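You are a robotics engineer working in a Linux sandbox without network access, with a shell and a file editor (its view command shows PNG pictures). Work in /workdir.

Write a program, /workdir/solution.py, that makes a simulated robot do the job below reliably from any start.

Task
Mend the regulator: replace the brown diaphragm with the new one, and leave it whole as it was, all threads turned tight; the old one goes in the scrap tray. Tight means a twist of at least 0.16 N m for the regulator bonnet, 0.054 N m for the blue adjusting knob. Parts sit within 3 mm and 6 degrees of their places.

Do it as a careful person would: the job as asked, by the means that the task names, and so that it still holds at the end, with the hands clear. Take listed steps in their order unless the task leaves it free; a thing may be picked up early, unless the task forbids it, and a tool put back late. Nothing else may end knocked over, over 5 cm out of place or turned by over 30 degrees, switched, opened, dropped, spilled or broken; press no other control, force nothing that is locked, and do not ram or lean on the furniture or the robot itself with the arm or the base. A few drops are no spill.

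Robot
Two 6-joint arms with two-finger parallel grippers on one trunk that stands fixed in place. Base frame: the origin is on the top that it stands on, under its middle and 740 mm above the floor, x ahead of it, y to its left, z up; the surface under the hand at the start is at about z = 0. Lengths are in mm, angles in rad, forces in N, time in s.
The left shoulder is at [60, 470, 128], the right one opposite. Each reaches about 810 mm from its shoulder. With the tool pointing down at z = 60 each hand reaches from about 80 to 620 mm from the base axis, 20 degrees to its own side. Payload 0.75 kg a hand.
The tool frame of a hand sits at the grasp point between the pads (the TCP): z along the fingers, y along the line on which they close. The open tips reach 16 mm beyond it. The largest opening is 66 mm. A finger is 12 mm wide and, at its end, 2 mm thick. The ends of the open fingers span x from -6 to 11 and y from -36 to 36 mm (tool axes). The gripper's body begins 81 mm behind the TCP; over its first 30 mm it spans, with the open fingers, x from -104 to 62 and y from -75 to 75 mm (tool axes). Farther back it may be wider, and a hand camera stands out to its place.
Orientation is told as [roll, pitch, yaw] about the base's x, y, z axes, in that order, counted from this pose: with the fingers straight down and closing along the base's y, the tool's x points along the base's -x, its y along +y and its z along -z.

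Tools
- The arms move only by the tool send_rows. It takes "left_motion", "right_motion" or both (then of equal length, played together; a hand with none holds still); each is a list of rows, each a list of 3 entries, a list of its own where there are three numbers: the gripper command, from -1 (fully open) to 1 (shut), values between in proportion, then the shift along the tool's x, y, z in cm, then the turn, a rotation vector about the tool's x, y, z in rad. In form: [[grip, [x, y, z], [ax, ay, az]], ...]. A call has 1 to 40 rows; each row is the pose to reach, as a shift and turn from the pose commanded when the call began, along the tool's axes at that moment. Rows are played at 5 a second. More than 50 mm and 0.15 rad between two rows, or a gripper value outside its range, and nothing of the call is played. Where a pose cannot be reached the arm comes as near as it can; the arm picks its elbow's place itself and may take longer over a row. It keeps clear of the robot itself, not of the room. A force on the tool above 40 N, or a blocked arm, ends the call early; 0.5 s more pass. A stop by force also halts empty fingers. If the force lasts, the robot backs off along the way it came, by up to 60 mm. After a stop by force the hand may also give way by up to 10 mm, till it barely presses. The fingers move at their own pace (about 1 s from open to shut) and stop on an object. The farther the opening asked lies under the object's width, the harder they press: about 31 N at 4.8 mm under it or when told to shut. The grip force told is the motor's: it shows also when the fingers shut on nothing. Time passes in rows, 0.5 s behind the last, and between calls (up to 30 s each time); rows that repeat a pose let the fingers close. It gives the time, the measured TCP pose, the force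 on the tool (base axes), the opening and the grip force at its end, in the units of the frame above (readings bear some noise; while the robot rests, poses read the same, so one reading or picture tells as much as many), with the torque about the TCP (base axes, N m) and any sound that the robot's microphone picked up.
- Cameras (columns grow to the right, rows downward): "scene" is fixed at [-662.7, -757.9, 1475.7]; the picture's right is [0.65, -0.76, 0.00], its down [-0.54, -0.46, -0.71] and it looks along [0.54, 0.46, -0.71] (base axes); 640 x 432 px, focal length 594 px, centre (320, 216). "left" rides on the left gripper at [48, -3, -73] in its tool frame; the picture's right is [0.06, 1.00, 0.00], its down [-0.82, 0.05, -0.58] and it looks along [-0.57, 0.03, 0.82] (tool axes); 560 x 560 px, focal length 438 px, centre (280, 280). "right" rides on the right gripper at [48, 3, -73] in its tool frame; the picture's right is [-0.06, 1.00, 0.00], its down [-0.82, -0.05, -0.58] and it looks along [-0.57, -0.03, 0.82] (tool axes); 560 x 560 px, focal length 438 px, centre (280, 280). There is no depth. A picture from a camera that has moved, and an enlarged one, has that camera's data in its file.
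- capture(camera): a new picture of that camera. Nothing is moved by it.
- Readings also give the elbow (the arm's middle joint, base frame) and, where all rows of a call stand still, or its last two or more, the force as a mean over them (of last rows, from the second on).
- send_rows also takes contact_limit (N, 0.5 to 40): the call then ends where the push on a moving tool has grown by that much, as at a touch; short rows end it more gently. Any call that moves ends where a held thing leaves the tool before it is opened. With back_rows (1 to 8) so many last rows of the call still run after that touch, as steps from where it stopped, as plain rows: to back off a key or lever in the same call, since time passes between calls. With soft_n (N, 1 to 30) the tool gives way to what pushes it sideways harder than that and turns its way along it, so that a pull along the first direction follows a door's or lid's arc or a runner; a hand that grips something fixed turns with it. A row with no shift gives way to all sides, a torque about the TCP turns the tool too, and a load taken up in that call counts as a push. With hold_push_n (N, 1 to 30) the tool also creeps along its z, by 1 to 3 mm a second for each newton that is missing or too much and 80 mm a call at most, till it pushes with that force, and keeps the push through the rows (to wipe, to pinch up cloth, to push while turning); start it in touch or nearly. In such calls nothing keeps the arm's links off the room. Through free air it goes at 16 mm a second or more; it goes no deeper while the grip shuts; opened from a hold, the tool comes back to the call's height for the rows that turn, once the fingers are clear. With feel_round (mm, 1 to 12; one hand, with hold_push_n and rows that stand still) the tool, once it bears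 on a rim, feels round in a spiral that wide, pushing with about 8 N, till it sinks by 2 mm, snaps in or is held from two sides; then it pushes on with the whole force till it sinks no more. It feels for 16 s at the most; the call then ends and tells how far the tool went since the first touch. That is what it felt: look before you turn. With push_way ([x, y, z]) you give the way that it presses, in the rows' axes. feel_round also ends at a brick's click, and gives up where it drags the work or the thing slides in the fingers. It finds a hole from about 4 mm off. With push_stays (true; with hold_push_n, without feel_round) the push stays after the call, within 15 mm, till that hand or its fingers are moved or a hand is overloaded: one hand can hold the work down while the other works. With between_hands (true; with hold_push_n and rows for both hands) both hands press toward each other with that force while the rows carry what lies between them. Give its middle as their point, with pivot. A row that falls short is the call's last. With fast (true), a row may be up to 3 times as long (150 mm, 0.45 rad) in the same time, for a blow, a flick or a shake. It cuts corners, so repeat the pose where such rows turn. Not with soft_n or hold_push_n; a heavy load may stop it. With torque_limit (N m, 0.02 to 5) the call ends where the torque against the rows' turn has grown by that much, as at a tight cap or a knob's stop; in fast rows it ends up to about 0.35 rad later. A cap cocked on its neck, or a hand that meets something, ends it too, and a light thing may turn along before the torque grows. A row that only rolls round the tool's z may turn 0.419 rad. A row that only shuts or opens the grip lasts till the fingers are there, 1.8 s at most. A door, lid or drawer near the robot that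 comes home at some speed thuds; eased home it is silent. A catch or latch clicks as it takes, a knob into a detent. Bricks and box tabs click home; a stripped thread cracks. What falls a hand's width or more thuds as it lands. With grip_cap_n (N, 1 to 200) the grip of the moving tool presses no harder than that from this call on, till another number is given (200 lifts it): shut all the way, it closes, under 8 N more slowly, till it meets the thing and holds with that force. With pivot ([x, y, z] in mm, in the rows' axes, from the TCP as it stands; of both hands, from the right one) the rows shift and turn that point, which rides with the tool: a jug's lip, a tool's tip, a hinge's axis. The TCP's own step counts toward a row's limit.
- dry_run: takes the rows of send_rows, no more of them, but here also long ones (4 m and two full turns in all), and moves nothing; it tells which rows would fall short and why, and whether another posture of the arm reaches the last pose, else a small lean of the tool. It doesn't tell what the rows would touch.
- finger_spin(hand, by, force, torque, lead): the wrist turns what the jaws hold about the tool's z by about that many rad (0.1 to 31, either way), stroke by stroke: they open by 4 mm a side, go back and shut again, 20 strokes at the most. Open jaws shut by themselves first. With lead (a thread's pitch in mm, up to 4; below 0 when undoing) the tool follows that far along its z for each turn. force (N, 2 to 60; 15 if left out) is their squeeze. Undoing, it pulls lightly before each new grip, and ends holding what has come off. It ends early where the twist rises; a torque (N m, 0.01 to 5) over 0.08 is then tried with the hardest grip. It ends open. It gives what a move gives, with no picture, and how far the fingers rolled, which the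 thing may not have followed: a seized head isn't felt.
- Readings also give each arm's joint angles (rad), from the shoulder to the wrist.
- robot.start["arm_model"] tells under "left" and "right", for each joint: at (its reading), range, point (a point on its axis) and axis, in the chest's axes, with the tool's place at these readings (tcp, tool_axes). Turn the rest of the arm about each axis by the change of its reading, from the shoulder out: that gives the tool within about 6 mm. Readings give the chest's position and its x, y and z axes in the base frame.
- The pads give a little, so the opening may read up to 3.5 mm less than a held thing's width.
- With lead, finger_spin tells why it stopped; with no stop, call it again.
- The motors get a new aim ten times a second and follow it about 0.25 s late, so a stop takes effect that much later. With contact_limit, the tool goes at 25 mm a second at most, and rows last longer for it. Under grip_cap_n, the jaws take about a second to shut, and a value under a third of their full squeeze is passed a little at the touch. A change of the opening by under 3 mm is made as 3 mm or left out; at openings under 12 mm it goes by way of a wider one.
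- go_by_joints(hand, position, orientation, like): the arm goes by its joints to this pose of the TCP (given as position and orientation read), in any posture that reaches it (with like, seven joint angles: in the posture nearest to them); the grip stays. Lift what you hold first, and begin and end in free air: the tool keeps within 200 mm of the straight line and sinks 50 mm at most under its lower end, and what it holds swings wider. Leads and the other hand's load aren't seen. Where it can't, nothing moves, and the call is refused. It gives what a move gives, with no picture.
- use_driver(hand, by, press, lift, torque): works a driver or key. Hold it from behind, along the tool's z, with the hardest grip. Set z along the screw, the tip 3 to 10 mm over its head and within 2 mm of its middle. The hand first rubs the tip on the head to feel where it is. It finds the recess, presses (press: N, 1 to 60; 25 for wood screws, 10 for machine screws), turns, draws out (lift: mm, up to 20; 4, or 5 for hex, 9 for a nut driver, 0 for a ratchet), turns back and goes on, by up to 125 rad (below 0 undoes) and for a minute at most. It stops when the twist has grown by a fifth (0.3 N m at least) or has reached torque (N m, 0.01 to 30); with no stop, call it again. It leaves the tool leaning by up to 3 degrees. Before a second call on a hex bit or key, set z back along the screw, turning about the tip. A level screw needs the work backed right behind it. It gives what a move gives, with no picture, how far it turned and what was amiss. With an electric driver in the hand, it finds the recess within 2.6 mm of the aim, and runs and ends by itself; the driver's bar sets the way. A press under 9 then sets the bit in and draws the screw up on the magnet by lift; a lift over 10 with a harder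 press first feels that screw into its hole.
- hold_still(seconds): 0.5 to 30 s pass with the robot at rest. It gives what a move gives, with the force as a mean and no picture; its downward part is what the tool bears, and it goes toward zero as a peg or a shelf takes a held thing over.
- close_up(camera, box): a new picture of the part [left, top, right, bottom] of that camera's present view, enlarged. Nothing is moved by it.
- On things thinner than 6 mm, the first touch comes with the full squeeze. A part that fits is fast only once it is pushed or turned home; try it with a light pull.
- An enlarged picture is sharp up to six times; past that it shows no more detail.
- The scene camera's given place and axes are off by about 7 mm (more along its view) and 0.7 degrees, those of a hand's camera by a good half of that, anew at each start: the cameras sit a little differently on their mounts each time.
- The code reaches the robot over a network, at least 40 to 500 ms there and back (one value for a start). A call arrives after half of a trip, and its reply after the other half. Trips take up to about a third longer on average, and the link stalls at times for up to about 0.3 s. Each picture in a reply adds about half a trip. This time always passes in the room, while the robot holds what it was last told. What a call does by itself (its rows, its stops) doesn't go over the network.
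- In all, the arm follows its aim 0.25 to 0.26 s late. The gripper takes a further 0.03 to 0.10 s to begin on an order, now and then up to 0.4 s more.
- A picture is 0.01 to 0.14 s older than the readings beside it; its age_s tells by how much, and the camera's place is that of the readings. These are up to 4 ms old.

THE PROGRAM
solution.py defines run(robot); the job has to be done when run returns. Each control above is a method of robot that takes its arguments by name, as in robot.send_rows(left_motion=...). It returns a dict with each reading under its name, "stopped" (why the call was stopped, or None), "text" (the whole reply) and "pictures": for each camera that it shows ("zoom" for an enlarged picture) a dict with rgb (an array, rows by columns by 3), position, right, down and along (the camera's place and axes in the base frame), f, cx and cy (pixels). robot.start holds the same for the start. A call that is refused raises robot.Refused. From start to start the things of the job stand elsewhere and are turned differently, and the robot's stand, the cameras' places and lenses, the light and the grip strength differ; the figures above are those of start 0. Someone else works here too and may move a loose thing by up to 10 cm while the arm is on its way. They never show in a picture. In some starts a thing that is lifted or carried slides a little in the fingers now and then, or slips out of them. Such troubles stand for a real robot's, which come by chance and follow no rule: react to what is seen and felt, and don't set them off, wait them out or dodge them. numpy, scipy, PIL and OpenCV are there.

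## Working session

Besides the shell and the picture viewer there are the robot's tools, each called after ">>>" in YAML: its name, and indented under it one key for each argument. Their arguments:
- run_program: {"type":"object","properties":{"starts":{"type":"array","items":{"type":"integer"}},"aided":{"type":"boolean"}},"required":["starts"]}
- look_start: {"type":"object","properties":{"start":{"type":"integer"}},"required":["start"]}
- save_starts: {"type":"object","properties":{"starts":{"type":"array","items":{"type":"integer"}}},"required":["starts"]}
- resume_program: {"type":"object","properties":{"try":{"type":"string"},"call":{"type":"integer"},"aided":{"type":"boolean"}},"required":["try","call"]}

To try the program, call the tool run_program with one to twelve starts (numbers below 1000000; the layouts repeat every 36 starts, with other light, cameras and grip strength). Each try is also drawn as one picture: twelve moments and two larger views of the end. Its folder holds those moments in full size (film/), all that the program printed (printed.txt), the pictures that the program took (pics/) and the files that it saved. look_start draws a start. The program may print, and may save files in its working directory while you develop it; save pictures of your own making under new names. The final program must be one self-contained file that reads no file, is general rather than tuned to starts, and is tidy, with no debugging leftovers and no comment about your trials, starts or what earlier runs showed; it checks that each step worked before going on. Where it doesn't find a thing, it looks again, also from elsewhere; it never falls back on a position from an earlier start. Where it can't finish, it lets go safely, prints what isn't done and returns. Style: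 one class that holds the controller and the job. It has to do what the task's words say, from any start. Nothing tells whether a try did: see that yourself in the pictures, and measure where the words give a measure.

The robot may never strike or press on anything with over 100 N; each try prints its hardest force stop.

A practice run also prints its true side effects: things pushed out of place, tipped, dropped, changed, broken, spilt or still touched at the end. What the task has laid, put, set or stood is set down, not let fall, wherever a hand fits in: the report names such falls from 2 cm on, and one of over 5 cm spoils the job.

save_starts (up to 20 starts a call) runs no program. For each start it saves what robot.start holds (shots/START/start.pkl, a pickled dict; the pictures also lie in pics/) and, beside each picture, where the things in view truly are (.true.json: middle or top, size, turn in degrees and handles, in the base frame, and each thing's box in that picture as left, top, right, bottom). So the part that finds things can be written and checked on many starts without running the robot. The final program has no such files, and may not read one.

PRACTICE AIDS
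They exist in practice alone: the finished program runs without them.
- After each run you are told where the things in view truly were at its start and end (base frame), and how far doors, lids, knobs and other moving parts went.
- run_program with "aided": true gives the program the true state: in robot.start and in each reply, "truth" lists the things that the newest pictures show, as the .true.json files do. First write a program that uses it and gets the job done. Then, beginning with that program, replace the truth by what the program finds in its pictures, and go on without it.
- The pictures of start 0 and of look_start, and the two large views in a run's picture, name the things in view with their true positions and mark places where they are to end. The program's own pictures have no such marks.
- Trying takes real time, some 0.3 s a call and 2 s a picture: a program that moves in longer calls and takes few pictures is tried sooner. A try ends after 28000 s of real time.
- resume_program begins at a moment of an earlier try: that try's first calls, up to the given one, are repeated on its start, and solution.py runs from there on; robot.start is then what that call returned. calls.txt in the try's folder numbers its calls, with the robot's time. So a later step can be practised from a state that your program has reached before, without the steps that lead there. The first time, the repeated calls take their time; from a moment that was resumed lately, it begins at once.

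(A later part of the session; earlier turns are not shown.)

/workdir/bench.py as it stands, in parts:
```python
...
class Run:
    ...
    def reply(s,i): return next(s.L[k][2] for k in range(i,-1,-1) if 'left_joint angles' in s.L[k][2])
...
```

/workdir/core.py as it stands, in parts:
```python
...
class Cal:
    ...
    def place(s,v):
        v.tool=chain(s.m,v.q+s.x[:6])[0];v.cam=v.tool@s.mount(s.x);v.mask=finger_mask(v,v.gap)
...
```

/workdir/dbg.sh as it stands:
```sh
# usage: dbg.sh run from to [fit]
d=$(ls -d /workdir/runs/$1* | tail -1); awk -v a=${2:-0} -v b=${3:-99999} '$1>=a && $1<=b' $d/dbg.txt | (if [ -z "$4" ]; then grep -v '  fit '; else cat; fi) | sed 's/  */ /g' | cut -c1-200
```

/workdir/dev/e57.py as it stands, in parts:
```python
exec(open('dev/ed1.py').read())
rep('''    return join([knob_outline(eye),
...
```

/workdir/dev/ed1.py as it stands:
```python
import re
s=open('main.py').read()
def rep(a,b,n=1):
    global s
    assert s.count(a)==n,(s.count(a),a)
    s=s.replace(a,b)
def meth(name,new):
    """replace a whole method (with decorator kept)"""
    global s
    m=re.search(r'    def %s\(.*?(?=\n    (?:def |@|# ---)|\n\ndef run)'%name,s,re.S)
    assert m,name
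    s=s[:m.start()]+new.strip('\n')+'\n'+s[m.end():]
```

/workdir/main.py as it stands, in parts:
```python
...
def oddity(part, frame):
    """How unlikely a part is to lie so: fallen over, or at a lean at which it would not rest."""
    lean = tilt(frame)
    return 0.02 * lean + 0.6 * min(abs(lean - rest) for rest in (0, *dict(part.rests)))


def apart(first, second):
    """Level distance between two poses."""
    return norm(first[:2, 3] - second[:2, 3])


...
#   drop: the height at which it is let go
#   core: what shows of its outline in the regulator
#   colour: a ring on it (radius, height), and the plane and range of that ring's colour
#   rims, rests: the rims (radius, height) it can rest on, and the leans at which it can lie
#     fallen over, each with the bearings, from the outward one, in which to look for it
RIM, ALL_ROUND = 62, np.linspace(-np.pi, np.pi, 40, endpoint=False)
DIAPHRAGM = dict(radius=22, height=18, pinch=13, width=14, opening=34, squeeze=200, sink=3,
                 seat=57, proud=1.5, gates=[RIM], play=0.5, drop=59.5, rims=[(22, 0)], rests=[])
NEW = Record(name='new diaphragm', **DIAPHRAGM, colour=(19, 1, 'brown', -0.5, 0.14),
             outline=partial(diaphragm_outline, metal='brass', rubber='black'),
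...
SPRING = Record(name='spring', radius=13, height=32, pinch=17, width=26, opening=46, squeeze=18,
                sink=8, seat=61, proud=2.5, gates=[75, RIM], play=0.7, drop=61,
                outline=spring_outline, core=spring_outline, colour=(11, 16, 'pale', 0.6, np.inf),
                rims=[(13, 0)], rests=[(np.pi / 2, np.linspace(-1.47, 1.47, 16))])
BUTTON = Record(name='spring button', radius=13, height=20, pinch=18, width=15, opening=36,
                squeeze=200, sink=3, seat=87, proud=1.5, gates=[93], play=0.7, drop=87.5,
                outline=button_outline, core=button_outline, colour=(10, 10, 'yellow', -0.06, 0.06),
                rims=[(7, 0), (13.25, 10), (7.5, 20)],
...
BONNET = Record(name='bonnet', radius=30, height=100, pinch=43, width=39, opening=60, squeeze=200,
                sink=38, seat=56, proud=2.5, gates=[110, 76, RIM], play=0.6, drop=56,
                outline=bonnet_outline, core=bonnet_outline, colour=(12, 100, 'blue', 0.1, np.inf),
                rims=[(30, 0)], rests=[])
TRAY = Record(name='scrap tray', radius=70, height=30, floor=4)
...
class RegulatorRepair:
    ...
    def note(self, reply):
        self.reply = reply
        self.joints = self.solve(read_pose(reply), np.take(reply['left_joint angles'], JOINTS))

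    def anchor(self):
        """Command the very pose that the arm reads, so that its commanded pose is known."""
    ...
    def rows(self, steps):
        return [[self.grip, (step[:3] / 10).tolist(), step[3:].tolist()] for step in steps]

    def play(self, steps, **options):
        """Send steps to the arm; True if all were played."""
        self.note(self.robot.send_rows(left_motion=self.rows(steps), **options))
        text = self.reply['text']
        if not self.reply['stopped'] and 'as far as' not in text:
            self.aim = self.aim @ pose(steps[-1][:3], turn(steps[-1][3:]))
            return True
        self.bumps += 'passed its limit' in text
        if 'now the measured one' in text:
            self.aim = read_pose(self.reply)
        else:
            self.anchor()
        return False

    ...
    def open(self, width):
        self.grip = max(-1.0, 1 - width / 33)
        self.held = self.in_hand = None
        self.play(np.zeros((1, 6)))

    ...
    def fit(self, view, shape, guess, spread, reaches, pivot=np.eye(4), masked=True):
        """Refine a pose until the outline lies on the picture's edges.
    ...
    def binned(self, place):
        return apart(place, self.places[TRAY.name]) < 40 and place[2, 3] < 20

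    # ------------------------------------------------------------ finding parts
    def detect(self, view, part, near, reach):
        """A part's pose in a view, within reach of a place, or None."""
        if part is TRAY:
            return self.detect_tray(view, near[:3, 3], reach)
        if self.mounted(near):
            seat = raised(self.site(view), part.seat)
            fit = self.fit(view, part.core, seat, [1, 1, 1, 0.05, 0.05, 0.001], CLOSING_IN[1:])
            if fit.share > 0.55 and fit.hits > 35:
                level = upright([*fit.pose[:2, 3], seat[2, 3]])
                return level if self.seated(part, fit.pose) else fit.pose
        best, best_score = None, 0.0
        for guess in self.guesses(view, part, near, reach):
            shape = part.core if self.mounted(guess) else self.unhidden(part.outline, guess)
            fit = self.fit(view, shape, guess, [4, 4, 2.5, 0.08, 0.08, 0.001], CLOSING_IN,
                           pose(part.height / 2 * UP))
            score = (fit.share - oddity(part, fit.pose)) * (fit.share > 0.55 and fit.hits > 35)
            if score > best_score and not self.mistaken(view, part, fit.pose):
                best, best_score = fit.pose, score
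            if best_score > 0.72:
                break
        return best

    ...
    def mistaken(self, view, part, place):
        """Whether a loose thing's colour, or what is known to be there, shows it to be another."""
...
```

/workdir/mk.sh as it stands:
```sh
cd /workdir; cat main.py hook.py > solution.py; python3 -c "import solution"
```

View /workdir/v/a.jpg

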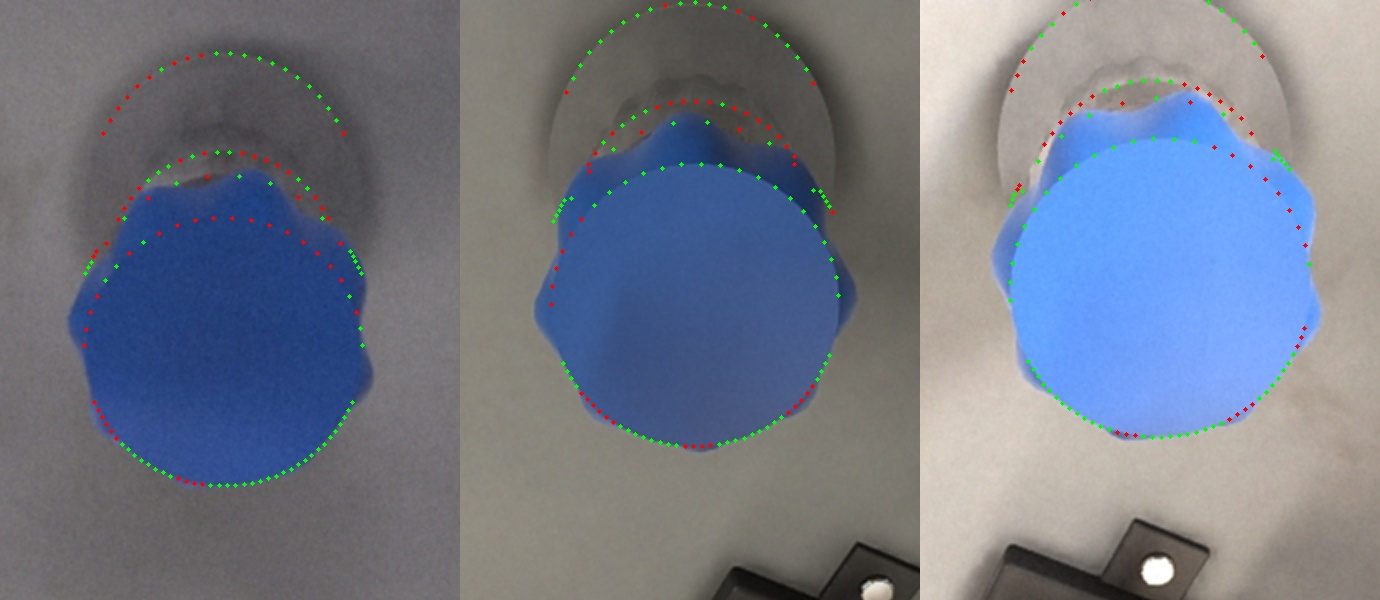

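```bash
cd /workdir && cat > dev/e58.py <<'E'
exec(open('dev/ed1.py').read())
rep('''#   core: what shows of its outline in the regulator
''','''#   core: what shows of its outline in the regulator
#   match: the share of its outline that has to meet edges
''')
rep('''                 seat=57, proud=1.5, gates=[RIM], play=0.5, drop=59.5, rims=[(22, 0)], rests=[])
''','''                 seat=57, proud=1.5, gates=[RIM], play=0.5, drop=59.5, match=0.55,
                 rims=[(22, 0)], rests=[])
''')
rep("gates=[75, RIM], play=0.7, drop=61,\n","gates=[75, RIM], play=0.7, drop=61, match=0.55,\n")
rep("gates=[93], play=0.7, drop=87.5,\n","gates=[93], play=0.7, drop=87.5,\n                match=0.55,")
rep('''                match=0.55,                outline=button_outline, core=button_outline, colour=(10, 10, 'yellow', -0.06, 0.06),
                rims=[(7, 0), (13.25, 10), (7.5, 20)],
''','''                match=0.55, outline=button_outline, core=button_outline,
                colour=(10, 10, 'yellow', -0.06, 0.06), rims=[(7, 0), (13.25, 10), (7.5, 20)],
''')
rep("gates=[110, 76, RIM], play=0.6, drop=56,\n","gates=[110, 76, RIM], play=0.6, drop=56, match=0.47,\n")
rep("            if fit.share > 0.55 and fit.hits > 35:\n","            if fit.share > part.match and fit.hits > 35:\n")
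rep('''            score = (fit.share - oddity(part, fit.pose)) * (fit.share > 0.55 and fit.hits > 35)
            if score > best_score and not self.mistaken(view, part, fit.pose):
''','''            score = fit.share - oddity(part, fit.pose)
            matched = fit.share > part.match and fit.hits > 35
            if matched and score > best_score and not self.mistaken(view, part, fit.pose):
''')
open('main.py','w').write(s)
E
python3 dev/e58.py; awk 'length>100' main.py; sh dbg.sh 051_start102 335 362 | grep -v "site view\|TRUE blue" | cut -c1-160 | head -50; echo; sh dbg.sh 051_start100 443 451 | grep -v "site view\|TRUE blue" | cut -c1-150 | head -24
```

```text
 335 TRUE new diaphragm [141.0, 35.0, 22.0] tilt 0 [13.0, 32.0]
 335 move -> True n=1 at <[144.9 36.7 35.2] t-12.0 y178> err [-0.6 0.6 -1.1] F[-0.5, -1.8, -7.9]
 335 < pick -> True 
 336 TRUE new diaphragm [141.0, 35.0, 23.0] tilt 0 [13.0, 32.0]
 336 inspect -> True in_hand [ 2.94 0.33 22.59] axis [-11.3 -0.3] place <[143.1 37.9 13.1] t0.8 y178>
 336 > install new diaphragm t=606.0
 337 inspect -> True in_hand [ 2.96 0.31 22.56] axis [-11.4 -0.3] place <[143.2 37.8 13.4] t0.8 y178>
 337 > park new diaphragm t=606.0
 338 TRUE new diaphragm [141.0, 35.0, 23.0] tilt 1 [14.0, 32.0]
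 338 choose -> <[328.5 350.5 22.7] t-11.5 y-24> 
 339 TRUE new diaphragm [141.0, 35.0, 88.0] tilt 0 [78.0, 97.0]
 339 move -> True n=1 at <[145. 36. 100.8] t-11.9 y178> err [-0.1 0.7 -1.3] F[0.1, -1.2, -7.8]
 341 TRUE new diaphragm [189.0, 114.0, 87.0] tilt 4 [76.0, 98.0]
 342 TRUE new diaphragm [189.0, 114.0, 86.0] tilt 4 [76.0, 97.0]
 343 TRUE new diaphragm [281.0, 270.0, 85.0] tilt 4 [74.0, 96.0]
 345 TRUE new diaphragm [326.0, 348.0, 84.0] tilt 1 [75.0, 94.0]
 345 move -> True n=6 at <[326.1 351. 98.3] t-11.2 y-24> err [ 2.4 -0.6 1.1] F[4.3, -2.5, -2.4]
 346 TRUE new diaphragm [327.0, 348.0, 33.0] tilt 1 [23.0, 42.0]
 346 move -> True n=1 at <[328.1 350.5 46.6] t-11.1 y-23> err [ 0.4 -0. 1.1] F[1.9, -0.8, 4.9]
 347 inspect -> True in_hand [ 2.94 0.33 22.79] axis [-11.8 -0.2] place <[329.1 350.1 23.7] t0.7 y-24>
 347 > set_down new diaphragm <[330. 350. 0.] t0.0 y-24> t=627.6
 348 TRUE new diaphragm [328.0, 347.0, 12.0] tilt 1 [2.0, 21.0]
 348 move -> True n=1 at <[329.1 350. 25.5] t-11.8 y-24> err [-0.8 0.5 1.4] F[0.9, 0.0, 5.7]
 349 TRUE new diaphragm [328.0, 347.0, 11.0] tilt 1 [2.0, 21.0]
 349 inspect -> True in_hand [ 2.95 0.33 22.78] axis [-11.7 -0.2] place <[330.2 349.6 2.7] t0.2 y-24>
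 350 TRUE new diaphragm [328.0, 347.0, 9.0] tilt 1 [0.0, 19.0]
 353 creep -0.50 [ 2.95 0.33 22.78] -> False n=4 at <[329.1 349.9 23.2] t-11.4 y-24> F[-4.2, 1.4, 12.1]
 353 > release new diaphragm t=636.5
 354 TRUE new diaphragm [329.0, 347.0, 9.0] tilt 1 [0.0, 19.0]
 355 TRUE new diaphragm [329.0, 347.0, 9.0] tilt 0 [0.0, 18.0]
 356 move -> True n=1 at <[323.4 352.3 53.7] t-11.2 y-24> err [ 0.2 0. -0.1] F[0.2, 1.0, -8.1]
 357 detect view new diaphragm <[330.6 349.5 0.2] t0.4 y-24> 40 -> <[330.3 349.4 0.1] t0.3 y-24> 
 357 < release -> <[330.3 349.4 0.1] t0.3 y-24> 
 357 < set_down -> <[330.3 349.4 0.1] t0.3 y-24> 
 357 < park -> True 
 357 < install -> False 
 357 > pick new diaphragm t=641.3
 359 choose -> <[330.4 349.5 23.1] t-0.0 y-24> 
 360 move -> True n=1 at <[330.2 349.7 52.9] t-0.4 y-24> err [ 0.1 -0.2 -0.8] F[-8.2, 3.5, -0.6]
 361 detect view new diaphragm <[330.3 349.4 0.1] t0.3 y-24> 40 -> <[330. 349.2 0. ] t0.3 y-24> 
 361 settle -> True n=0 at <[330.2 349.7 52.9] t-0.4 y-24> err [-0.2 -0.4 -0.9] F[-8.2, 3.5, -0.6]
 362 move -> True n=1 at <[330.2 349.7 25.4] t-0.3 y-24> err [-0.2 -0.5 -0.4] F[1.7, -1.6, 4.4]

 444 move -> True n=2 at <[161.2 200. 133.2] t-0.3 y-69> err [0. 0.1 1.5] F[4.0, -10.7, 1.9]
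 445 detect view bonnet <[161.1 200. 0.6] t0.3 y-0> 40 -> None 
 446 move -> True n=1 at <[160.8 200. 133.4] t-0.1 y-70> err [ 0.4 0. -0.2] F[-0.8, 1.1, -1.4]
 446 > relocate bonnet t=698.0
 448 move -> True n=2 at <[161.5 200.5 259.5] t-0.2 y-70> err [-0.7 -0.5 0.5] F[-2.5, 7.4, -6.3]
 449 move -> True n=1 at <[127.7 304.2 301.6] t-0.1 y-70> err [ 0.1 -0.8 0. ] F[1.6, -6.0, 5.5]
 450 detect view bonnet <[161.1 200. 0.6] t0.3 y-0> 130 -> <[160.6 200.3 2. ] t0.0 y0> 
 450 < relocate -> None 
 450 < pick -> False 
 450 > pick bonnet t=703.6
```

```bash
cd /workdir && sh mk.sh && python3 -c "import ast;ast.parse(open('solution.py').read())" && cat > sm.sh <<'E'
# short summary of trouble in a batch
for r in runs/$1*; do echo -n "${r#runs/}: "; grep -E '> (relocate)|< .*-> False|stopped|as far as|leant|fall short|heard|inspect -> False|left the|Error' $r/dbg.txt | grep -v "torque\|twist" | sed -E 's/  */ /g; s/ t=[0-9.]+//; s/ (g|None) / /; s/diaphragm//; s/\(shot.*//; s/\(the readings.*//' | cut -c1-50 | tr '\n' ';' | cut -c1-${2:-500}; echo; done | grep -v '^$'
E
```

```text
(no output)
```

>>> run_program:
  starts: [104,105,106,107,23,24,25,26,27,28,29,30]
  aided: true

```text
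start 104: the program ran to its end; ended at 961 s after 642 calls; force stops 0; side effects: none; picture: runs/052_start104/film.png
truly, at the start (base frame, mm): new diaphragm middle [118.0, 80.0, 9.0], turned 30.0 degrees; regulator bonnet middle [200.0, 320.0, 84.0], turned -90.0 degrees; blue adjusting knob middle [200.0, 320.0, 129.0], turned -90.0 degrees; scrap tray top [267.0, 80.0, 4.0], turned -114.0 degrees; red hose plug middle [318.0, -360.0, 9.0], turned -90.0 degrees; hose chart middle [580.0, -450.0, 148.0], turned -90.0 degrees; red hose middle [225.0, -287.0, 5.0]; leaflet middle [491.0, 256.0, 133.0], turned -101.0 degrees; red hose plug middle [318.0, -215.0, 9.0], turned -90.0 degrees
truly, at the end (base frame, mm): regulator bonnet middle [200.0, 320.0, 84.0], turned -95.0 degrees; blue adjusting knob middle [200.0, 320.0, 129.0], turned -95.0 degrees; brown diaphragm middle [272.0, 80.0, 13.0], turned 156.0 degrees; scrap tray top [267.0, 80.0, 4.0], turned -114.0 degrees; red hose plug middle [318.0, -360.0, 9.0], turned -90.0 degrees; leaflet middle [491.0, 256.0, 133.0], turned -101.0 degrees; hose chart middle [580.0, -450.0, 148.0], turned -90.0 degrees; scrap tray middle [267.0, 80.0, 15.0], turned -114.0 degrees; red hose middle [225.0, -287.0, 5.0]; red hose plug middle [318.0, -215.0, 9.0], turned -90.0 degrees
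The regulator is mended.
calls 643 t 960.5 cpu 33 MB 381

start 105: the program ran to its end; ended at 867 s after 543 calls; force stops 0; side effects: none; picture: runs/052_start105/film.png
truly, at the start (base frame, mm): new diaphragm middle [212.0, 225.0, 9.0], turned 62.0 degrees; regulator bonnet middle [250.0, 320.0, 84.0], turned -90.0 degrees; blue adjusting knob middle [250.0, 320.0, 129.0], turned -90.0 degrees; scrap tray top [196.0, 94.0, 4.0], turned -128.0 degrees; leaflet middle [465.0, 360.0, 133.0], turned -73.0 degrees; red hose plug middle [368.0, -360.0, 9.0], turned -90.0 degrees; red hose middle [275.0, -287.0, 5.0]; scrap tray middle [196.0, 94.0, 15.0], turned -128.0 degrees; hose chart middle [630.0, -450.0, 148.0], turned -90.0 degrees; red hose plug middle [368.0, -215.0, 9.0], turned -90.0 degrees
truly, at the end (base frame, mm): regulator bonnet middle [250.0, 320.0, 84.0], turned 52.0 degrees; blue adjusting knob middle [250.0, 320.0, 129.0], turned 52.0 degrees; brown diaphragm middle [196.0, 95.0, 13.0], turned 154.0 degrees; scrap tray top [196.0, 94.0, 4.0], turned -128.0 degrees; leaflet middle [465.0, 360.0, 133.0], turned -73.0 degrees; red hose plug middle [368.0, -360.0, 9.0], turned -90.0 degrees; scrap tray middle [196.0, 94.0, 15.0], turned -128.0 degrees; red hose middle [275.0, -287.0, 5.0]; hose chart middle [630.0, -450.0, 148.0], turned -90.0 degrees; red hose plug middle [368.0, -215.0, 9.0], turned -90.0 degrees
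The regulator is mended.
calls 544 t 866.6 cpu 27 MB 380

start 106: the program ran to its end; ended at 951 s after 569 calls; force stops 0; side effects: none; picture: runs/052_start106/film.png
truly, at the start (base frame, mm): new diaphragm middle [113.0, 33.0, 9.0], turned -154.0 degrees; regulator bonnet middle [250.0, 270.0, 84.0], turned -90.0 degrees; blue adjusting knob middle [250.0, 270.0, 129.0], turned -90.0 degrees; scrap tray top [263.0, 122.0, 4.0], turned 42.0 degrees; red hose plug middle [368.0, -410.0, 9.0], turned -90.0 degrees; red hose middle [275.0, -337.0, 5.0]; leaflet middle [477.0, 192.0, 133.0], turned -92.0 degrees; red hose plug middle [368.0, -265.0, 9.0], turned -90.0 degrees; hose chart middle [630.0, -500.0, 148.0], turned -90.0 degrees; work gloves middle [518.0, 676.0, 13.0], turned -170.0 degrees; blue hose plug middle [368.0, -205.0, 9.0], turned -90.0 degrees; scrap tray middle [263.0, 122.0, 15.0], turned 42.0 degrees
truly, at the end (base frame, mm): regulator bonnet middle [250.0, 270.0, 84.0], turned -66.0 degrees; blue adjusting knob middle [250.0, 270.0, 129.0], turned -66.0 degrees; brown diaphragm middle [265.0, 123.0, 13.0], turned 165.0 degrees; scrap tray top [263.0, 122.0, 4.0], turned 42.0 degrees; scrap tray middle [263.0, 122.0, 15.0], turned 42.0 degrees; leaflet middle [477.0, 192.0, 133.0], turned -92.0 degrees; red hose plug middle [368.0, -410.0, 9.0], turned -90.0 degrees; red hose middle [275.0, -337.0, 5.0]; red hose plug middle [368.0, -265.0, 9.0], turned -90.0 degrees; hose chart middle [630.0, -500.0, 148.0], turned -90.0 degrees; blue hose plug middle [368.0, -205.0, 9.0], turned -90.0 degrees
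The regulator is mended.
calls 570 t 951.2 cpu 29 MB 399

start 107: the program ran to its end; ended at 1121 s after 569 calls; force stops 0; side effects: none; picture: runs/052_start107/film.png
truly, at the start (base frame, mm): new diaphragm middle [163.0, 91.0, 9.0], turned 132.0 degrees; regulator bonnet middle [200.0, 220.0, 84.0], turned -90.0 degrees; blue adjusting knob middle [200.0, 220.0, 129.0], turned -90.0 degrees; scrap tray top [226.0, -100.0, 4.0], turned -72.0 degrees; red hose plug middle [318.0, -460.0, 9.0], turned -90.0 degrees; red hose middle [225.0, -387.0, 5.0]; leaflet middle [442.0, 168.0, 133.0], turned -94.0 degrees; red hose plug middle [318.0, -315.0, 9.0], turned -90.0 degrees; hose chart middle [580.0, -550.0, 148.0], turned -90.0 degrees; blue hose plug middle [318.0, -255.0, 9.0], turned -90.0 degrees
truly, at the end (base frame, mm): regulator bonnet middle [200.0, 220.0, 84.0], turned -39.0 degrees; blue adjusting knob middle [200.0, 220.0, 129.0], turned -39.0 degrees; brown diaphragm middle [229.0, -102.0, 13.0], turned 151.0 degrees; scrap tray top [226.0, -100.0, 4.0], turned -72.0 degrees; leaflet middle [442.0, 168.0, 133.0], turned -94.0 degrees; red hose plug middle [318.0, -460.0, 9.0], turned -90.0 degrees; red hose middle [225.0, -387.0, 5.0]; red hose plug middle [318.0, -315.0, 9.0], turned -90.0 degrees; hose chart middle [580.0, -550.0, 148.0], turned -90.0 degrees; blue hose plug middle [318.0, -255.0, 9.0], turned -90.0 degrees; scrap tray middle [226.0, -100.0, 15.0], turned -72.0 degrees
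The regulator is mended.
calls 570 t 1121.0 cpu 29 MB 356

start 23: the program ran to its end; ended at 904 s after 523 calls; force stops 0; side effects: none; picture: runs/052_start23/film.png
truly, at the start (base frame, mm): new diaphragm middle [280.0, -84.0, 9.0], turned 82.0 degrees; regulator bonnet middle [250.0, 220.0, 84.0], turned -90.0 degrees; blue adjusting knob middle [250.0, 220.0, 129.0], turned -90.0 degrees; scrap tray top [306.0, 62.0, 4.0], turned -148.0 degrees; red hose plug middle [368.0, -460.0, 9.0], turned -90.0 degrees; red hose middle [275.0, -387.0, 5.0]; leaflet middle [567.0, 263.0, 133.0], turned -93.0 degrees; red hose plug middle [368.0, -315.0, 9.0], turned -90.0 degrees; blue hose plug middle [368.0, -255.0, 9.0], turned -90.0 degrees; hose chart middle [630.0, -550.0, 148.0], turned -90.0 degrees; work gloves middle [518.0, 626.0, 13.0], turned -170.0 degrees; scrap tray middle [306.0, 62.0, 15.0], turned -148.0 degrees
truly, at the end (base frame, mm): regulator bonnet middle [250.0, 220.0, 84.0], turned -40.0 degrees; blue adjusting knob middle [250.0, 220.0, 129.0], turned -40.0 degrees; brown diaphragm middle [310.0, 64.0, 13.0], turned -132.0 degrees; scrap tray top [306.0, 62.0, 4.0], turned -148.0 degrees; scrap tray middle [306.0, 62.0, 15.0], turned -148.0 degrees; red hose plug middle [368.0, -460.0, 9.0], turned -90.0 degrees; red hose middle [275.0, -387.0, 5.0]; leaflet middle [567.0, 263.0, 133.0], turned -93.0 degrees; red hose plug middle [368.0, -315.0, 9.0], turned -90.0 degrees; blue hose plug middle [368.0, -255.0, 9.0], turned -90.0 degrees; hose chart middle [630.0, -550.0, 148.0], turned -90.0 degrees
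The regulator is mended.
calls 524 t 903.4 cpu 28 MB 374

start 24: the program ran to its end; ended at 1080 s after 613 calls; force stops 0; side effects: none; picture: runs/052_start24/film.png
truly, at the start (base frame, mm): new diaphragm middle [183.0, 98.0, 9.0], turned 57.0 degrees; regulator bonnet middle [250.0, 220.0, 84.0], turned -90.0 degrees; blue adjusting knob middle [250.0, 220.0, 129.0], turned -90.0 degrees; scrap tray top [310.0, 70.0, 4.0], turned -106.0 degrees; red hose plug middle [368.0, -460.0, 9.0], turned -90.0 degrees; red hose middle [275.0, -387.0, 5.0]; red hose plug middle [368.0, -315.0, 9.0], turned -90.0 degrees; blue hose plug middle [368.0, -255.0, 9.0], turned -90.0 degrees; hose chart middle [630.0, -550.0, 148.0], turned -90.0 degrees; leaflet middle [513.0, 150.0, 133.0], turned -91.0 degrees; scrap tray middle [310.0, 70.0, 15.0], turned -106.0 degrees
truly, at the end (base frame, mm): regulator bonnet middle [250.0, 220.0, 84.0], turned -9.0 degrees; blue adjusting knob middle [250.0, 220.0, 129.0], turned -9.0 degrees; brown diaphragm middle [313.0, 67.0, 13.0], turned 132.0 degrees; scrap tray top [310.0, 70.0, 4.0], turned -106.0 degrees; scrap tray middle [310.0, 70.0, 15.0], turned -106.0 degrees; leaflet middle [513.0, 150.0, 133.0], turned -91.0 degrees; red hose plug middle [368.0, -460.0, 9.0], turned -90.0 degrees; red hose middle [275.0, -387.0, 5.0]; red hose plug middle [368.0, -315.0, 9.0], turned -90.0 degrees; blue hose plug middle [368.0, -255.0, 9.0], turned -90.0 degrees; hose chart middle [630.0, -550.0, 148.0], turned -90.0 degrees
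The regulator is mended.
calls 614 t 1079.4 cpu 46 MB 380

start 25: the program ran to its end; ended at 763 s after 510 calls; force stops 0; side effects: none; picture: runs/052_start25/film.png
truly, at the start (base frame, mm): new diaphragm middle [274.0, 179.0, 9.0], turned -60.0 degrees; regulator bonnet middle [250.0, 320.0, 84.0], turned -90.0 degrees; blue adjusting knob middle [250.0, 320.0, 129.0], turned -90.0 degrees; scrap tray top [268.0, 18.0, 4.0], turned -107.0 degrees; red hose plug middle [368.0, -360.0, 9.0], turned -90.0 degrees; red hose middle [275.0, -287.0, 5.0]; hose chart middle [630.0, -450.0, 148.0], turned -90.0 degrees; leaflet middle [539.0, 296.0, 133.0], turned -84.0 degrees; red hose plug middle [368.0, -215.0, 9.0], turned -90.0 degrees
truly, at the end (base frame, mm): regulator bonnet middle [250.0, 320.0, 84.0], turned 19.0 degrees; blue adjusting knob middle [250.0, 320.0, 129.0], turned 19.0 degrees; brown diaphragm middle [270.0, 17.0, 13.0], turned 158.0 degrees; scrap tray top [268.0, 18.0, 4.0], turned -107.0 degrees; leaflet middle [539.0, 296.0, 133.0], turned -84.0 degrees; red hose plug middle [368.0, -360.0, 9.0], turned -90.0 degrees; red hose middle [275.0, -287.0, 5.0]; hose chart middle [630.0, -450.0, 148.0], turned -90.0 degrees; scrap tray middle [268.0, 18.0, 15.0], turned -107.0 degrees; red hose plug middle [368.0, -215.0, 9.0], turned -90.0 degrees
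The regulator is mended.
calls 511 t 763.3 cpu 25 MB 351

start 26: the program ran to its end; ended at 920 s after 555 calls; force stops 0; side effects: none; picture: runs/052_start26/film.png
truly, at the start (base frame, mm): new diaphragm middle [174.0, 83.0, 9.0], turned 166.0 degrees; regulator bonnet middle [300.0, 120.0, 84.0], turned -90.0 degrees; blue adjusting knob middle [300.0, 120.0, 129.0], turned -90.0 degrees; scrap tray top [216.0, -50.0, 4.0], turned -66.0 degrees; scrap tray middle [216.0, -50.0, 15.0], turned -66.0 degrees; leaflet middle [574.0, 159.0, 133.0], turned -83.0 degrees; blue hose plug middle [418.0, -355.0, 9.0], turned -90.0 degrees; work gloves middle [568.0, 526.0, 13.0], turned -170.0 degrees
truly, at the end (base frame, mm): regulator bonnet middle [300.0, 120.0, 84.0], turned 179.0 degrees; blue adjusting knob middle [300.0, 120.0, 129.0], turned 179.0 degrees; brown diaphragm middle [216.0, -53.0, 13.0], turned 167.0 degrees; scrap tray top [216.0, -50.0, 4.0], turned -66.0 degrees; red hose middle [325.0, -487.0, 5.0]; red hose plug middle [418.0, -415.0, 9.0], turned -90.0 degrees; red hose plug middle [418.0, -560.0, 9.0], turned -90.0 degrees; scrap tray middle [216.0, -50.0, 15.0], turned -66.0 degrees; blue hose plug middle [418.0, -355.0, 9.0], turned -90.0 degrees; leaflet middle [574.0, 159.0, 133.0], turned -83.0 degrees
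The regulator is mended.
calls 556 t 920.0 cpu 27 MB 376

start 27: the program ran to its end; ended at 1097 s after 604 calls; force stops 0; side effects: none; picture: runs/052_start27/film.png
truly, at the start (base frame, mm): new diaphragm middle [302.0, -123.0, 9.0], turned -154.0 degrees; regulator bonnet middle [250.0, 70.0, 84.0], turned -90.0 degrees; blue adjusting knob middle [250.0, 70.0, 129.0], turned -90.0 degrees; scrap tray top [131.0, 87.0, 4.0], turned 153.0 degrees; scrap tray middle [131.0, 87.0, 15.0], turned 153.0 degrees; leaflet middle [558.0, 45.0, 133.0], turned -84.0 degrees; work gloves middle [518.0, 476.0, 13.0], turned -170.0 degrees
truly, at the end (base frame, mm): regulator bonnet middle [250.0, 70.0, 84.0], turned -66.0 degrees; blue adjusting knob middle [250.0, 70.0, 129.0], turned -66.0 degrees; brown diaphragm middle [135.0, 85.0, 13.0], turned 76.0 degrees; scrap tray top [131.0, 87.0, 4.0], turned 153.0 degrees; red hose middle [275.0, -537.0, 5.0]; scrap tray middle [131.0, 87.0, 15.0], turned 153.0 degrees; red hose plug middle [368.0, -465.0, 9.0], turned -90.0 degrees; blue hose plug middle [368.0, -405.0, 9.0], turned -90.0 degrees; red hose plug middle [368.0, -610.0, 9.0], turned -90.0 degrees; leaflet middle [558.0, 45.0, 133.0], turned -84.0 degrees; hose chart middle [630.0, -700.0, 148.0], turned -90.0 degrees
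The regulator is mended.
calls 605 t 1097.1 cpu 29 MB 403

start 28: the program ran to its end; ended at 826 s after 556 calls; force stops 0; side effects: none; picture: runs/052_start28/film.png
truly, at the start (base frame, mm): new diaphragm middle [210.0, -66.0, 9.0], turned -143.0 degrees; regulator bonnet middle [250.0, 70.0, 84.0], turned -90.0 degrees; blue adjusting knob middle [250.0, 70.0, 129.0], turned -90.0 degrees; scrap tray top [347.0, -117.0, 4.0], turned -104.0 degrees; scrap tray middle [347.0, -117.0, 15.0], turned -104.0 degrees; leaflet middle [556.0, 61.0, 133.0], turned -91.0 degrees; blue hose plug middle [368.0, -405.0, 9.0], turned -90.0 degrees
truly, at the end (base frame, mm): regulator bonnet middle [250.0, 70.0, 84.0], turned -12.0 degrees; blue adjusting knob middle [250.0, 70.0, 129.0], turned -12.0 degrees; brown diaphragm middle [350.0, -119.0, 13.0], turned -137.0 degrees; scrap tray top [347.0, -117.0, 4.0], turned -104.0 degrees; red hose middle [275.0, -537.0, 5.0]; red hose plug middle [368.0, -465.0, 9.0], turned -90.0 degrees; blue hose plug middle [368.0, -405.0, 9.0], turned -90.0 degrees; red hose plug middle [368.0, -610.0, 9.0], turned -90.0 degrees; scrap tray middle [347.0, -117.0, 15.0], turned -104.0 degrees; leaflet middle [556.0, 61.0, 133.0], turned -91.0 degrees; hose chart middle [630.0, -700.0, 148.0], turned -90.0 degrees
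The regulator is mended.
calls 557 t 825.8 cpu 25 MB 367

start 29: the program ran to its end; ended at 921 s after 524 calls; force stops 0; side effects: none; picture: runs/052_start29/film.png
truly, at the start (base frame, mm): new diaphragm middle [378.0, 172.0, 9.0], turned -12.0 degrees; regulator bonnet middle [300.0, 320.0, 84.0], turned -90.0 degrees; blue adjusting knob middle [300.0, 320.0, 129.0], turned -90.0 degrees; scrap tray top [337.0, -6.0, 4.0], turned -121.0 degrees; leaflet middle [603.0, 281.0, 133.0], turned -97.0 degrees; red hose plug middle [418.0, -360.0, 9.0], turned -90.0 degrees; red hose middle [325.0, -287.0, 5.0]; red hose plug middle [418.0, -215.0, 9.0], turned -90.0 degrees; hose chart middle [680.0, -450.0, 148.0], turned -90.0 degrees
truly, at the end (base frame, mm): regulator bonnet middle [300.0, 320.0, 84.0], turned -35.0 degrees; blue adjusting knob middle [300.0, 320.0, 129.0], turned -35.0 degrees; brown diaphragm middle [337.0, -6.0, 13.0], turned 163.0 degrees; scrap tray top [337.0, -6.0, 4.0], turned -121.0 degrees; leaflet middle [603.0, 281.0, 133.0], turned -97.0 degrees; red hose plug middle [418.0, -360.0, 9.0], turned -90.0 degrees; red hose middle [325.0, -287.0, 5.0]; scrap tray middle [337.0, -6.0, 15.0], turned -121.0 degrees; red hose plug middle [418.0, -215.0, 9.0], turned -90.0 degrees; hose chart middle [680.0, -450.0, 148.0], turned -90.0 degrees
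The regulator is mended.
calls 525 t 920.4 cpu 32 MB 380

start 30: the program ran to its end; ended at 902 s after 575 calls; force stops 0; side effects: none; picture: runs/052_start30/film.png
truly, at the start (base frame, mm): new diaphragm middle [140.0, 35.0, 9.0], turned -149.0 degrees; regulator bonnet middle [200.0, 120.0, 84.0], turned -90.0 degrees; blue adjusting knob middle [200.0, 120.0, 129.0], turned -90.0 degrees; scrap tray top [247.0, -130.0, 4.0], turned -57.0 degrees; leaflet middle [512.0, 71.0, 133.0], turned -91.0 degrees; red hose plug middle [318.0, -415.0, 9.0], turned -90.0 degrees; red hose plug middle [318.0, -560.0, 9.0], turned -90.0 degrees; red hose middle [225.0, -487.0, 5.0]; blue hose plug middle [318.0, -355.0, 9.0], turned -90.0 degrees; hose chart middle [580.0, -650.0, 148.0], turned -90.0 degrees; work gloves middle [468.0, 526.0, 13.0], turned -170.0 degrees
truly, at the end (base frame, mm): regulator bonnet middle [200.0, 120.0, 84.0], turned 37.0 degrees; blue adjusting knob middle [200.0, 120.0, 129.0], turned 37.0 degrees; brown diaphragm middle [247.0, -131.0, 13.0], turned 152.0 degrees; scrap tray top [247.0, -130.0, 4.0], turned -57.0 degrees; red hose plug middle [318.0, -415.0, 9.0], turned -90.0 degrees; red hose plug middle [318.0, -560.0, 9.0], turned -90.0 degrees; red hose middle [225.0, -487.0, 5.0]; blue hose plug middle [318.0, -355.0, 9.0], turned -90.0 degrees; leaflet middle [512.0, 71.0, 133.0], turned -91.0 degrees; scrap tray middle [247.0, -130.0, 15.0], turned -57.0 degrees; hose chart middle [580.0, -650.0, 148.0], turned -90.0 degrees
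The regulator is mended.
calls 576 t 901.9 cpu 27 MB 375
```

```bash
cd /workdir && cp main.py old/main_052.py; sh sm.sh 052
```

```text
052_start104:  388 > relocate spring; 391 < pick -> False ; 425 < install -> False ; 511 > relocate bonnet; 515 < pick -> False ;
052_start105: 
052_start106: 
052_start107:  292 < pick -> False ; 324 < install -> False ;
052_start23: 
052_start24:  391 > relocate spring button; 397 < pick -> False ; 444 < install -> False ;
052_start25: 
052_start26: 
052_start27: 
052_start28: 
052_start29:  334 > relocate spring; 337 < pick -> False ;
052_start30:  327 < install -> False ;
```

```bash
cd /workdir && f(){ sh dbg.sh $1 $2 $3 | grep -E "TRUE ($4)|^ *[0-9]+ [<>]|detect|inspect|!!" | sed 's/detect view//' | cut -c1-140; echo; }; f 052_start104 384 426 "green" | head -40;  f 052_start107 284 293 "new|brown" | head -20; f 052_start24 388 445 "spring b" | head -44
```

```text
 387 TRUE green spring [167.0, 749.0, 16.0] tilt 0 [0.0, 32.0]
 387  spring <[241. 728.7 0.4] t0.5 y55> 40 -> None 
 388 > relocate spring t=568.6
 391  spring <[241. 728.7 0.4] t0.5 y55> 130 -> <[166.7 747.7 -0.2] t1.9 y0> 
 391 < relocate -> None 
 391 < pick -> False 
 391 > pick spring t=572.0
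 398  spring <[166.7 747.7 -0.2] t1.9 y0> 40 -> <[167. 748.3 -0.3] t1.2 y0> 
 402  spring <[167. 748.3 -0.3] t1.2 y0> 40 -> <[167.1 747.9 -1.3] t1.4 y-0> 
 403 TRUE green spring [168.0, 750.0, 16.0] tilt 0 [0.0, 32.0]
 405 TRUE green spring [170.0, 750.0, 28.0] tilt 0 [12.0, 44.0]
 405 < pick -> True 
 406 inspect -> True in_hand [ 2.01 -0.17 27.44] axis [-14.7 0.3] place <[169.6 749.6 11.3] t3.1 y138>
 406 > install spring t=589.9
 407 inspect -> True in_hand [ 1.94 -0.16 27.53] axis [-14.5 0.3] place <[169.6 749.8 11.4] t2.9 y138>
 407 > park spring t=589.9
 408 TRUE green spring [170.0, 751.0, 28.0] tilt 0 [12.0, 44.0]
 410 TRUE green spring [168.0, 750.0, 136.0] tilt 0 [120.0, 152.0]
 412 TRUE green spring [242.0, 617.0, 136.0] tilt 1 [120.0, 152.0]
 414 TRUE green spring [312.0, 491.0, 137.0] tilt 3 [120.0, 154.0]
 416 TRUE green spring [310.0, 492.0, 46.0] tilt 3 [29.0, 63.0]
 417 inspect -> True in_hand [ 1.71 -0.11 27.15] axis [-14.1 0.2] place <[309. 490. 29.2] t0.5 y21>
 417 > set_down spring <[310. 490. 0.] t0.0 y22> t=606.0
 418 TRUE green spring [310.0, 492.0, 20.0] tilt 3 [3.0, 37.0]
 419 inspect -> True in_hand [ 1.51 -0.02 27.38] axis [-13.3 0.3] place <[309.7 490.6 2.2] t1.0 y22>
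 420 TRUE green spring [309.0, 493.0, 16.0] tilt 2 [0.0, 33.0]
 420 > release spring t=609.5
 422 TRUE green spring [309.0, 493.0, 16.0] tilt 0 [0.0, 32.0]
 425  spring <[307.8 491.2 -0.5] t0.5 y22> 40 -> <[308.2 491. -1.2] t0.7 y22> 
 425 < release -> <[308.2 491. -1.2] t0.7 y22> 
 425 < set_down -> <[308.2 491. -1.2] t0.7 y22> 
 425 < park -> True 
 425 < install -> False 
 425 > pick spring t=614.1

 284 TRUE brown diaphragm [229.0, -102.0, 13.0] tilt 0 [4.0, 22.0]
 286  brown diaphragm <[ 234.2 -100.9 6.4] t7.5 y-73> 40 -> <[ 235.2 -100.6 3.7] t0.5 y-73> 
 286 < release -> <[ 235.2 -100.6 3.7] t0.5 y-73> 
 286 < set_down -> <[ 235.2 -100.6 3.7] t0.5 y-73> 
 286 < discard -> True 
 286 < bring -> None 
 286 > bring new diaphragm g t=569.3
 286 > pick new diaphragm t=569.3
 290 TRUE new diaphragm [125.0, 133.0, 9.0] tilt 0 [0.0, 18.0]
 292  new diaphragm <[166.9 91.8 -0.5] t1.1 y0> 40 -> <[129.2 134.2 -0.1] t0.4 y0> 
 292 < pick -> False 
 292 > pick new diaphragm t=578.7

 390  spring button <[140.2 288.8 -1.1] t0.4 y-0> 40 -> None 
 391 > relocate spring button t=636.3
 397  spring button <[140.2 288.8 -1.1] t0.4 y-0> 130 -> <[175.7 381.3 -1. ] t0.2 y0> 
 397 < relocate -> None 
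 397 < pick -> False 
 397 > pick spring button t=646.7
 407  spring button <[175.7 381.3 -1. ] t0.2 y0> 40 -> <[176.1 383.4 -0.1] t0.6 y-0> 
 410  spring button <[176.1 383.4 -0.1] t0.6 y-0> 40 -> <[176. 383.2 0.1] t0.4 y-0> 
 413 TRUE spring button [178.0, 383.0, 22.0] tilt 1 [12.0, 32.0]
 413 < pick -> True 
 414 inspect -> True in_hand [13.98 -0.3 27.54] axis [-36.8 -0.1] place <[175.9 382.7 12. ] t0.5 y83>
 414 > install spring button t=678.9
 415 inspect -> True in_hand [13.98 -0.3 27.55] axis [-36.8 -0.1] place <[175.9 382.6 12. ] t0.5 y83>
 415 > park spring button t=678.9
 416 TRUE spring button [178.0, 382.0, 22.0] tilt 1 [12.0, 33.0]
 417 TRUE spring button [178.0, 383.0, 93.0] tilt 0 [83.0, 103.0]
 419 TRUE spring button [181.0, 392.0, 94.0] tilt 15 [80.0, 108.0]
 421 TRUE spring button [194.0, 419.0, 95.0] tilt 49 [74.0, 115.0]
 422 TRUE spring button [194.0, 418.0, 95.0] tilt 49 [74.0, 115.0]
 423 TRUE spring button [221.0, 453.0, 99.0] tilt 68 [82.0, 116.0]
 425 TRUE spring button [256.0, 490.0, 96.0] tilt 47 [75.0, 116.0]
 427 TRUE spring button [286.0, 517.0, 91.0] tilt 14 [76.0, 105.0]
 429 TRUE spring button [300.0, 529.0, 91.0] tilt 2 [80.0, 101.0]
 430 TRUE spring button [300.0, 528.0, 33.0] tilt 1 [22.0, 43.0]
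 431 TRUE spring button [299.0, 528.0, 33.0] tilt 1 [22.0, 43.0]
 431 inspect -> True in_hand [14.07 -0.27 27.53] axis [-36.9 0. ] place <[301.2 526.7 23.8] t1.1 y-55>
 431 > set_down spring button <[300. 530. 0.] t0.0 y-55> t=723.0
 432 TRUE spring button [299.0, 529.0, 12.0] tilt 1 [2.0, 22.0]
 433 TRUE spring button [298.0, 529.0, 12.0] tilt 1 [1.0, 22.0]
 433 inspect -> True in_hand [14.12 -0.29 27.46] axis [-37. 0.] place <[300.4 527.6 2.8] t0.6 y-55>
 434 TRUE spring button [298.0, 528.0, 10.0] tilt 2 [0.0, 21.0]
 436 TRUE spring button [298.0, 528.0, 10.0] tilt 1 [0.0, 20.0]
 437 TRUE spring button [299.0, 528.0, 10.0] tilt 1 [0.0, 20.0]
 438 TRUE spring button [299.0, 528.0, 10.0] tilt 2 [0.0, 21.0]
 440 > release spring button t=736.6
 442 TRUE spring button [304.0, 531.0, 11.0] tilt 7 [-1.0, 23.0]
 443 TRUE spring button [303.0, 530.0, 10.0] tilt 0 [0.0, 20.0]
 444  spring button <[300.3 525.9 -0.6] t3.1 y-54> 40 -> <[305.5 528.6 1.4] t0.8 y0> 
 444 < release -> <[305.5 528.6 1.4] t0.8 y0> 
 444 < set_down -> <[305.5 528.6 1.4] t0.8 y0> 
 444 < park -> True 
 444 < install -> False 
 444 > pick spring button t=741.0
```

```bash
cd /workdir && ls runs | sed 's/_.*//' | uniq -c | tr '\n' ' '; echo; for r in runs/04[4-9]* runs/05*; do [ -f $r/dbg.txt ] || continue; grep -q INJECT $r/dbg.txt && continue; x=$(awk '/> bring/{p=$4" "$5} /inspect -> False|left the tool|has left|leaves the/{printf "%s@%s ",p,$1}' $r/dbg.txt); [ -n "$x" ] && echo "${r#runs/}: $x => $(grep -E 'mended|Stopped' $r/printed.txt | cut -c1-70)"; done; du -sh runs; df -h . | tail -1
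```

```text
      1 002       1 004       3 005       1 006       1 007       1 008       1 009       1 010       1 011       1 012       1 013       1 014       1 015       1 016       1 017       1 018       1 019       1 020       1 021       1 022       1 023       1 024       1 025       1 026       6 027       1 028       1 029       3 030       2 031       2 032       4 033       6 034       6 035       6 036       6 037       6 038       7 039       9 040       2 041       3 042       4 043       4 044       3 045       6 046       5 047       1 048       4 049      12 050      10 051      12 052 
049_start14: spring g@413 spring g@414  => The regulator is mended.
049_start63: new diaphragm@134 new diaphragm@135  => The regulator is mended.
050_start90: spring button@418 spring button@419  => The regulator is mended.
050_start94: bonnet g@188  => The regulator is mended.
11G	runs
/dev/vda        252G   12G   70G  15% /
```

```bash
cd /workdir && cat > dev/e59.py <<'E'
exec(open('dev/ed1.py').read())
rep('''        return apart(place, self.places[TRAY.name]) < 40 and place[2, 3] < 20
''','''        tray = self.places.get(TRAY.name)
        return tray is not None and apart(place, tray) < 40 and place[2, 3] < 20
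''')
rep('''        self.note(self.robot.send_rows(left_motion=self.rows(steps), **options))
        text = self.reply['text']
''','''        try:
            self.note(self.robot.send_rows(left_motion=self.rows(steps), **options))
        except self.robot.Refused:
            self.anchor()
            return False
        text = self.reply['text']
''')
open('main.py','w').write(s)
E
python3 dev/e59.py; grep -l "Refused\|refused" runs/0[3-5]*/printed.txt runs/0[3-5]*/calls.txt 2>/dev/null | head; cp main.py solution.py; python3 -m pyflakes solution.py 2>/dev/null; awk 'length>100' solution.py; python3 -c "import solution"
```

```text
(no output)
```

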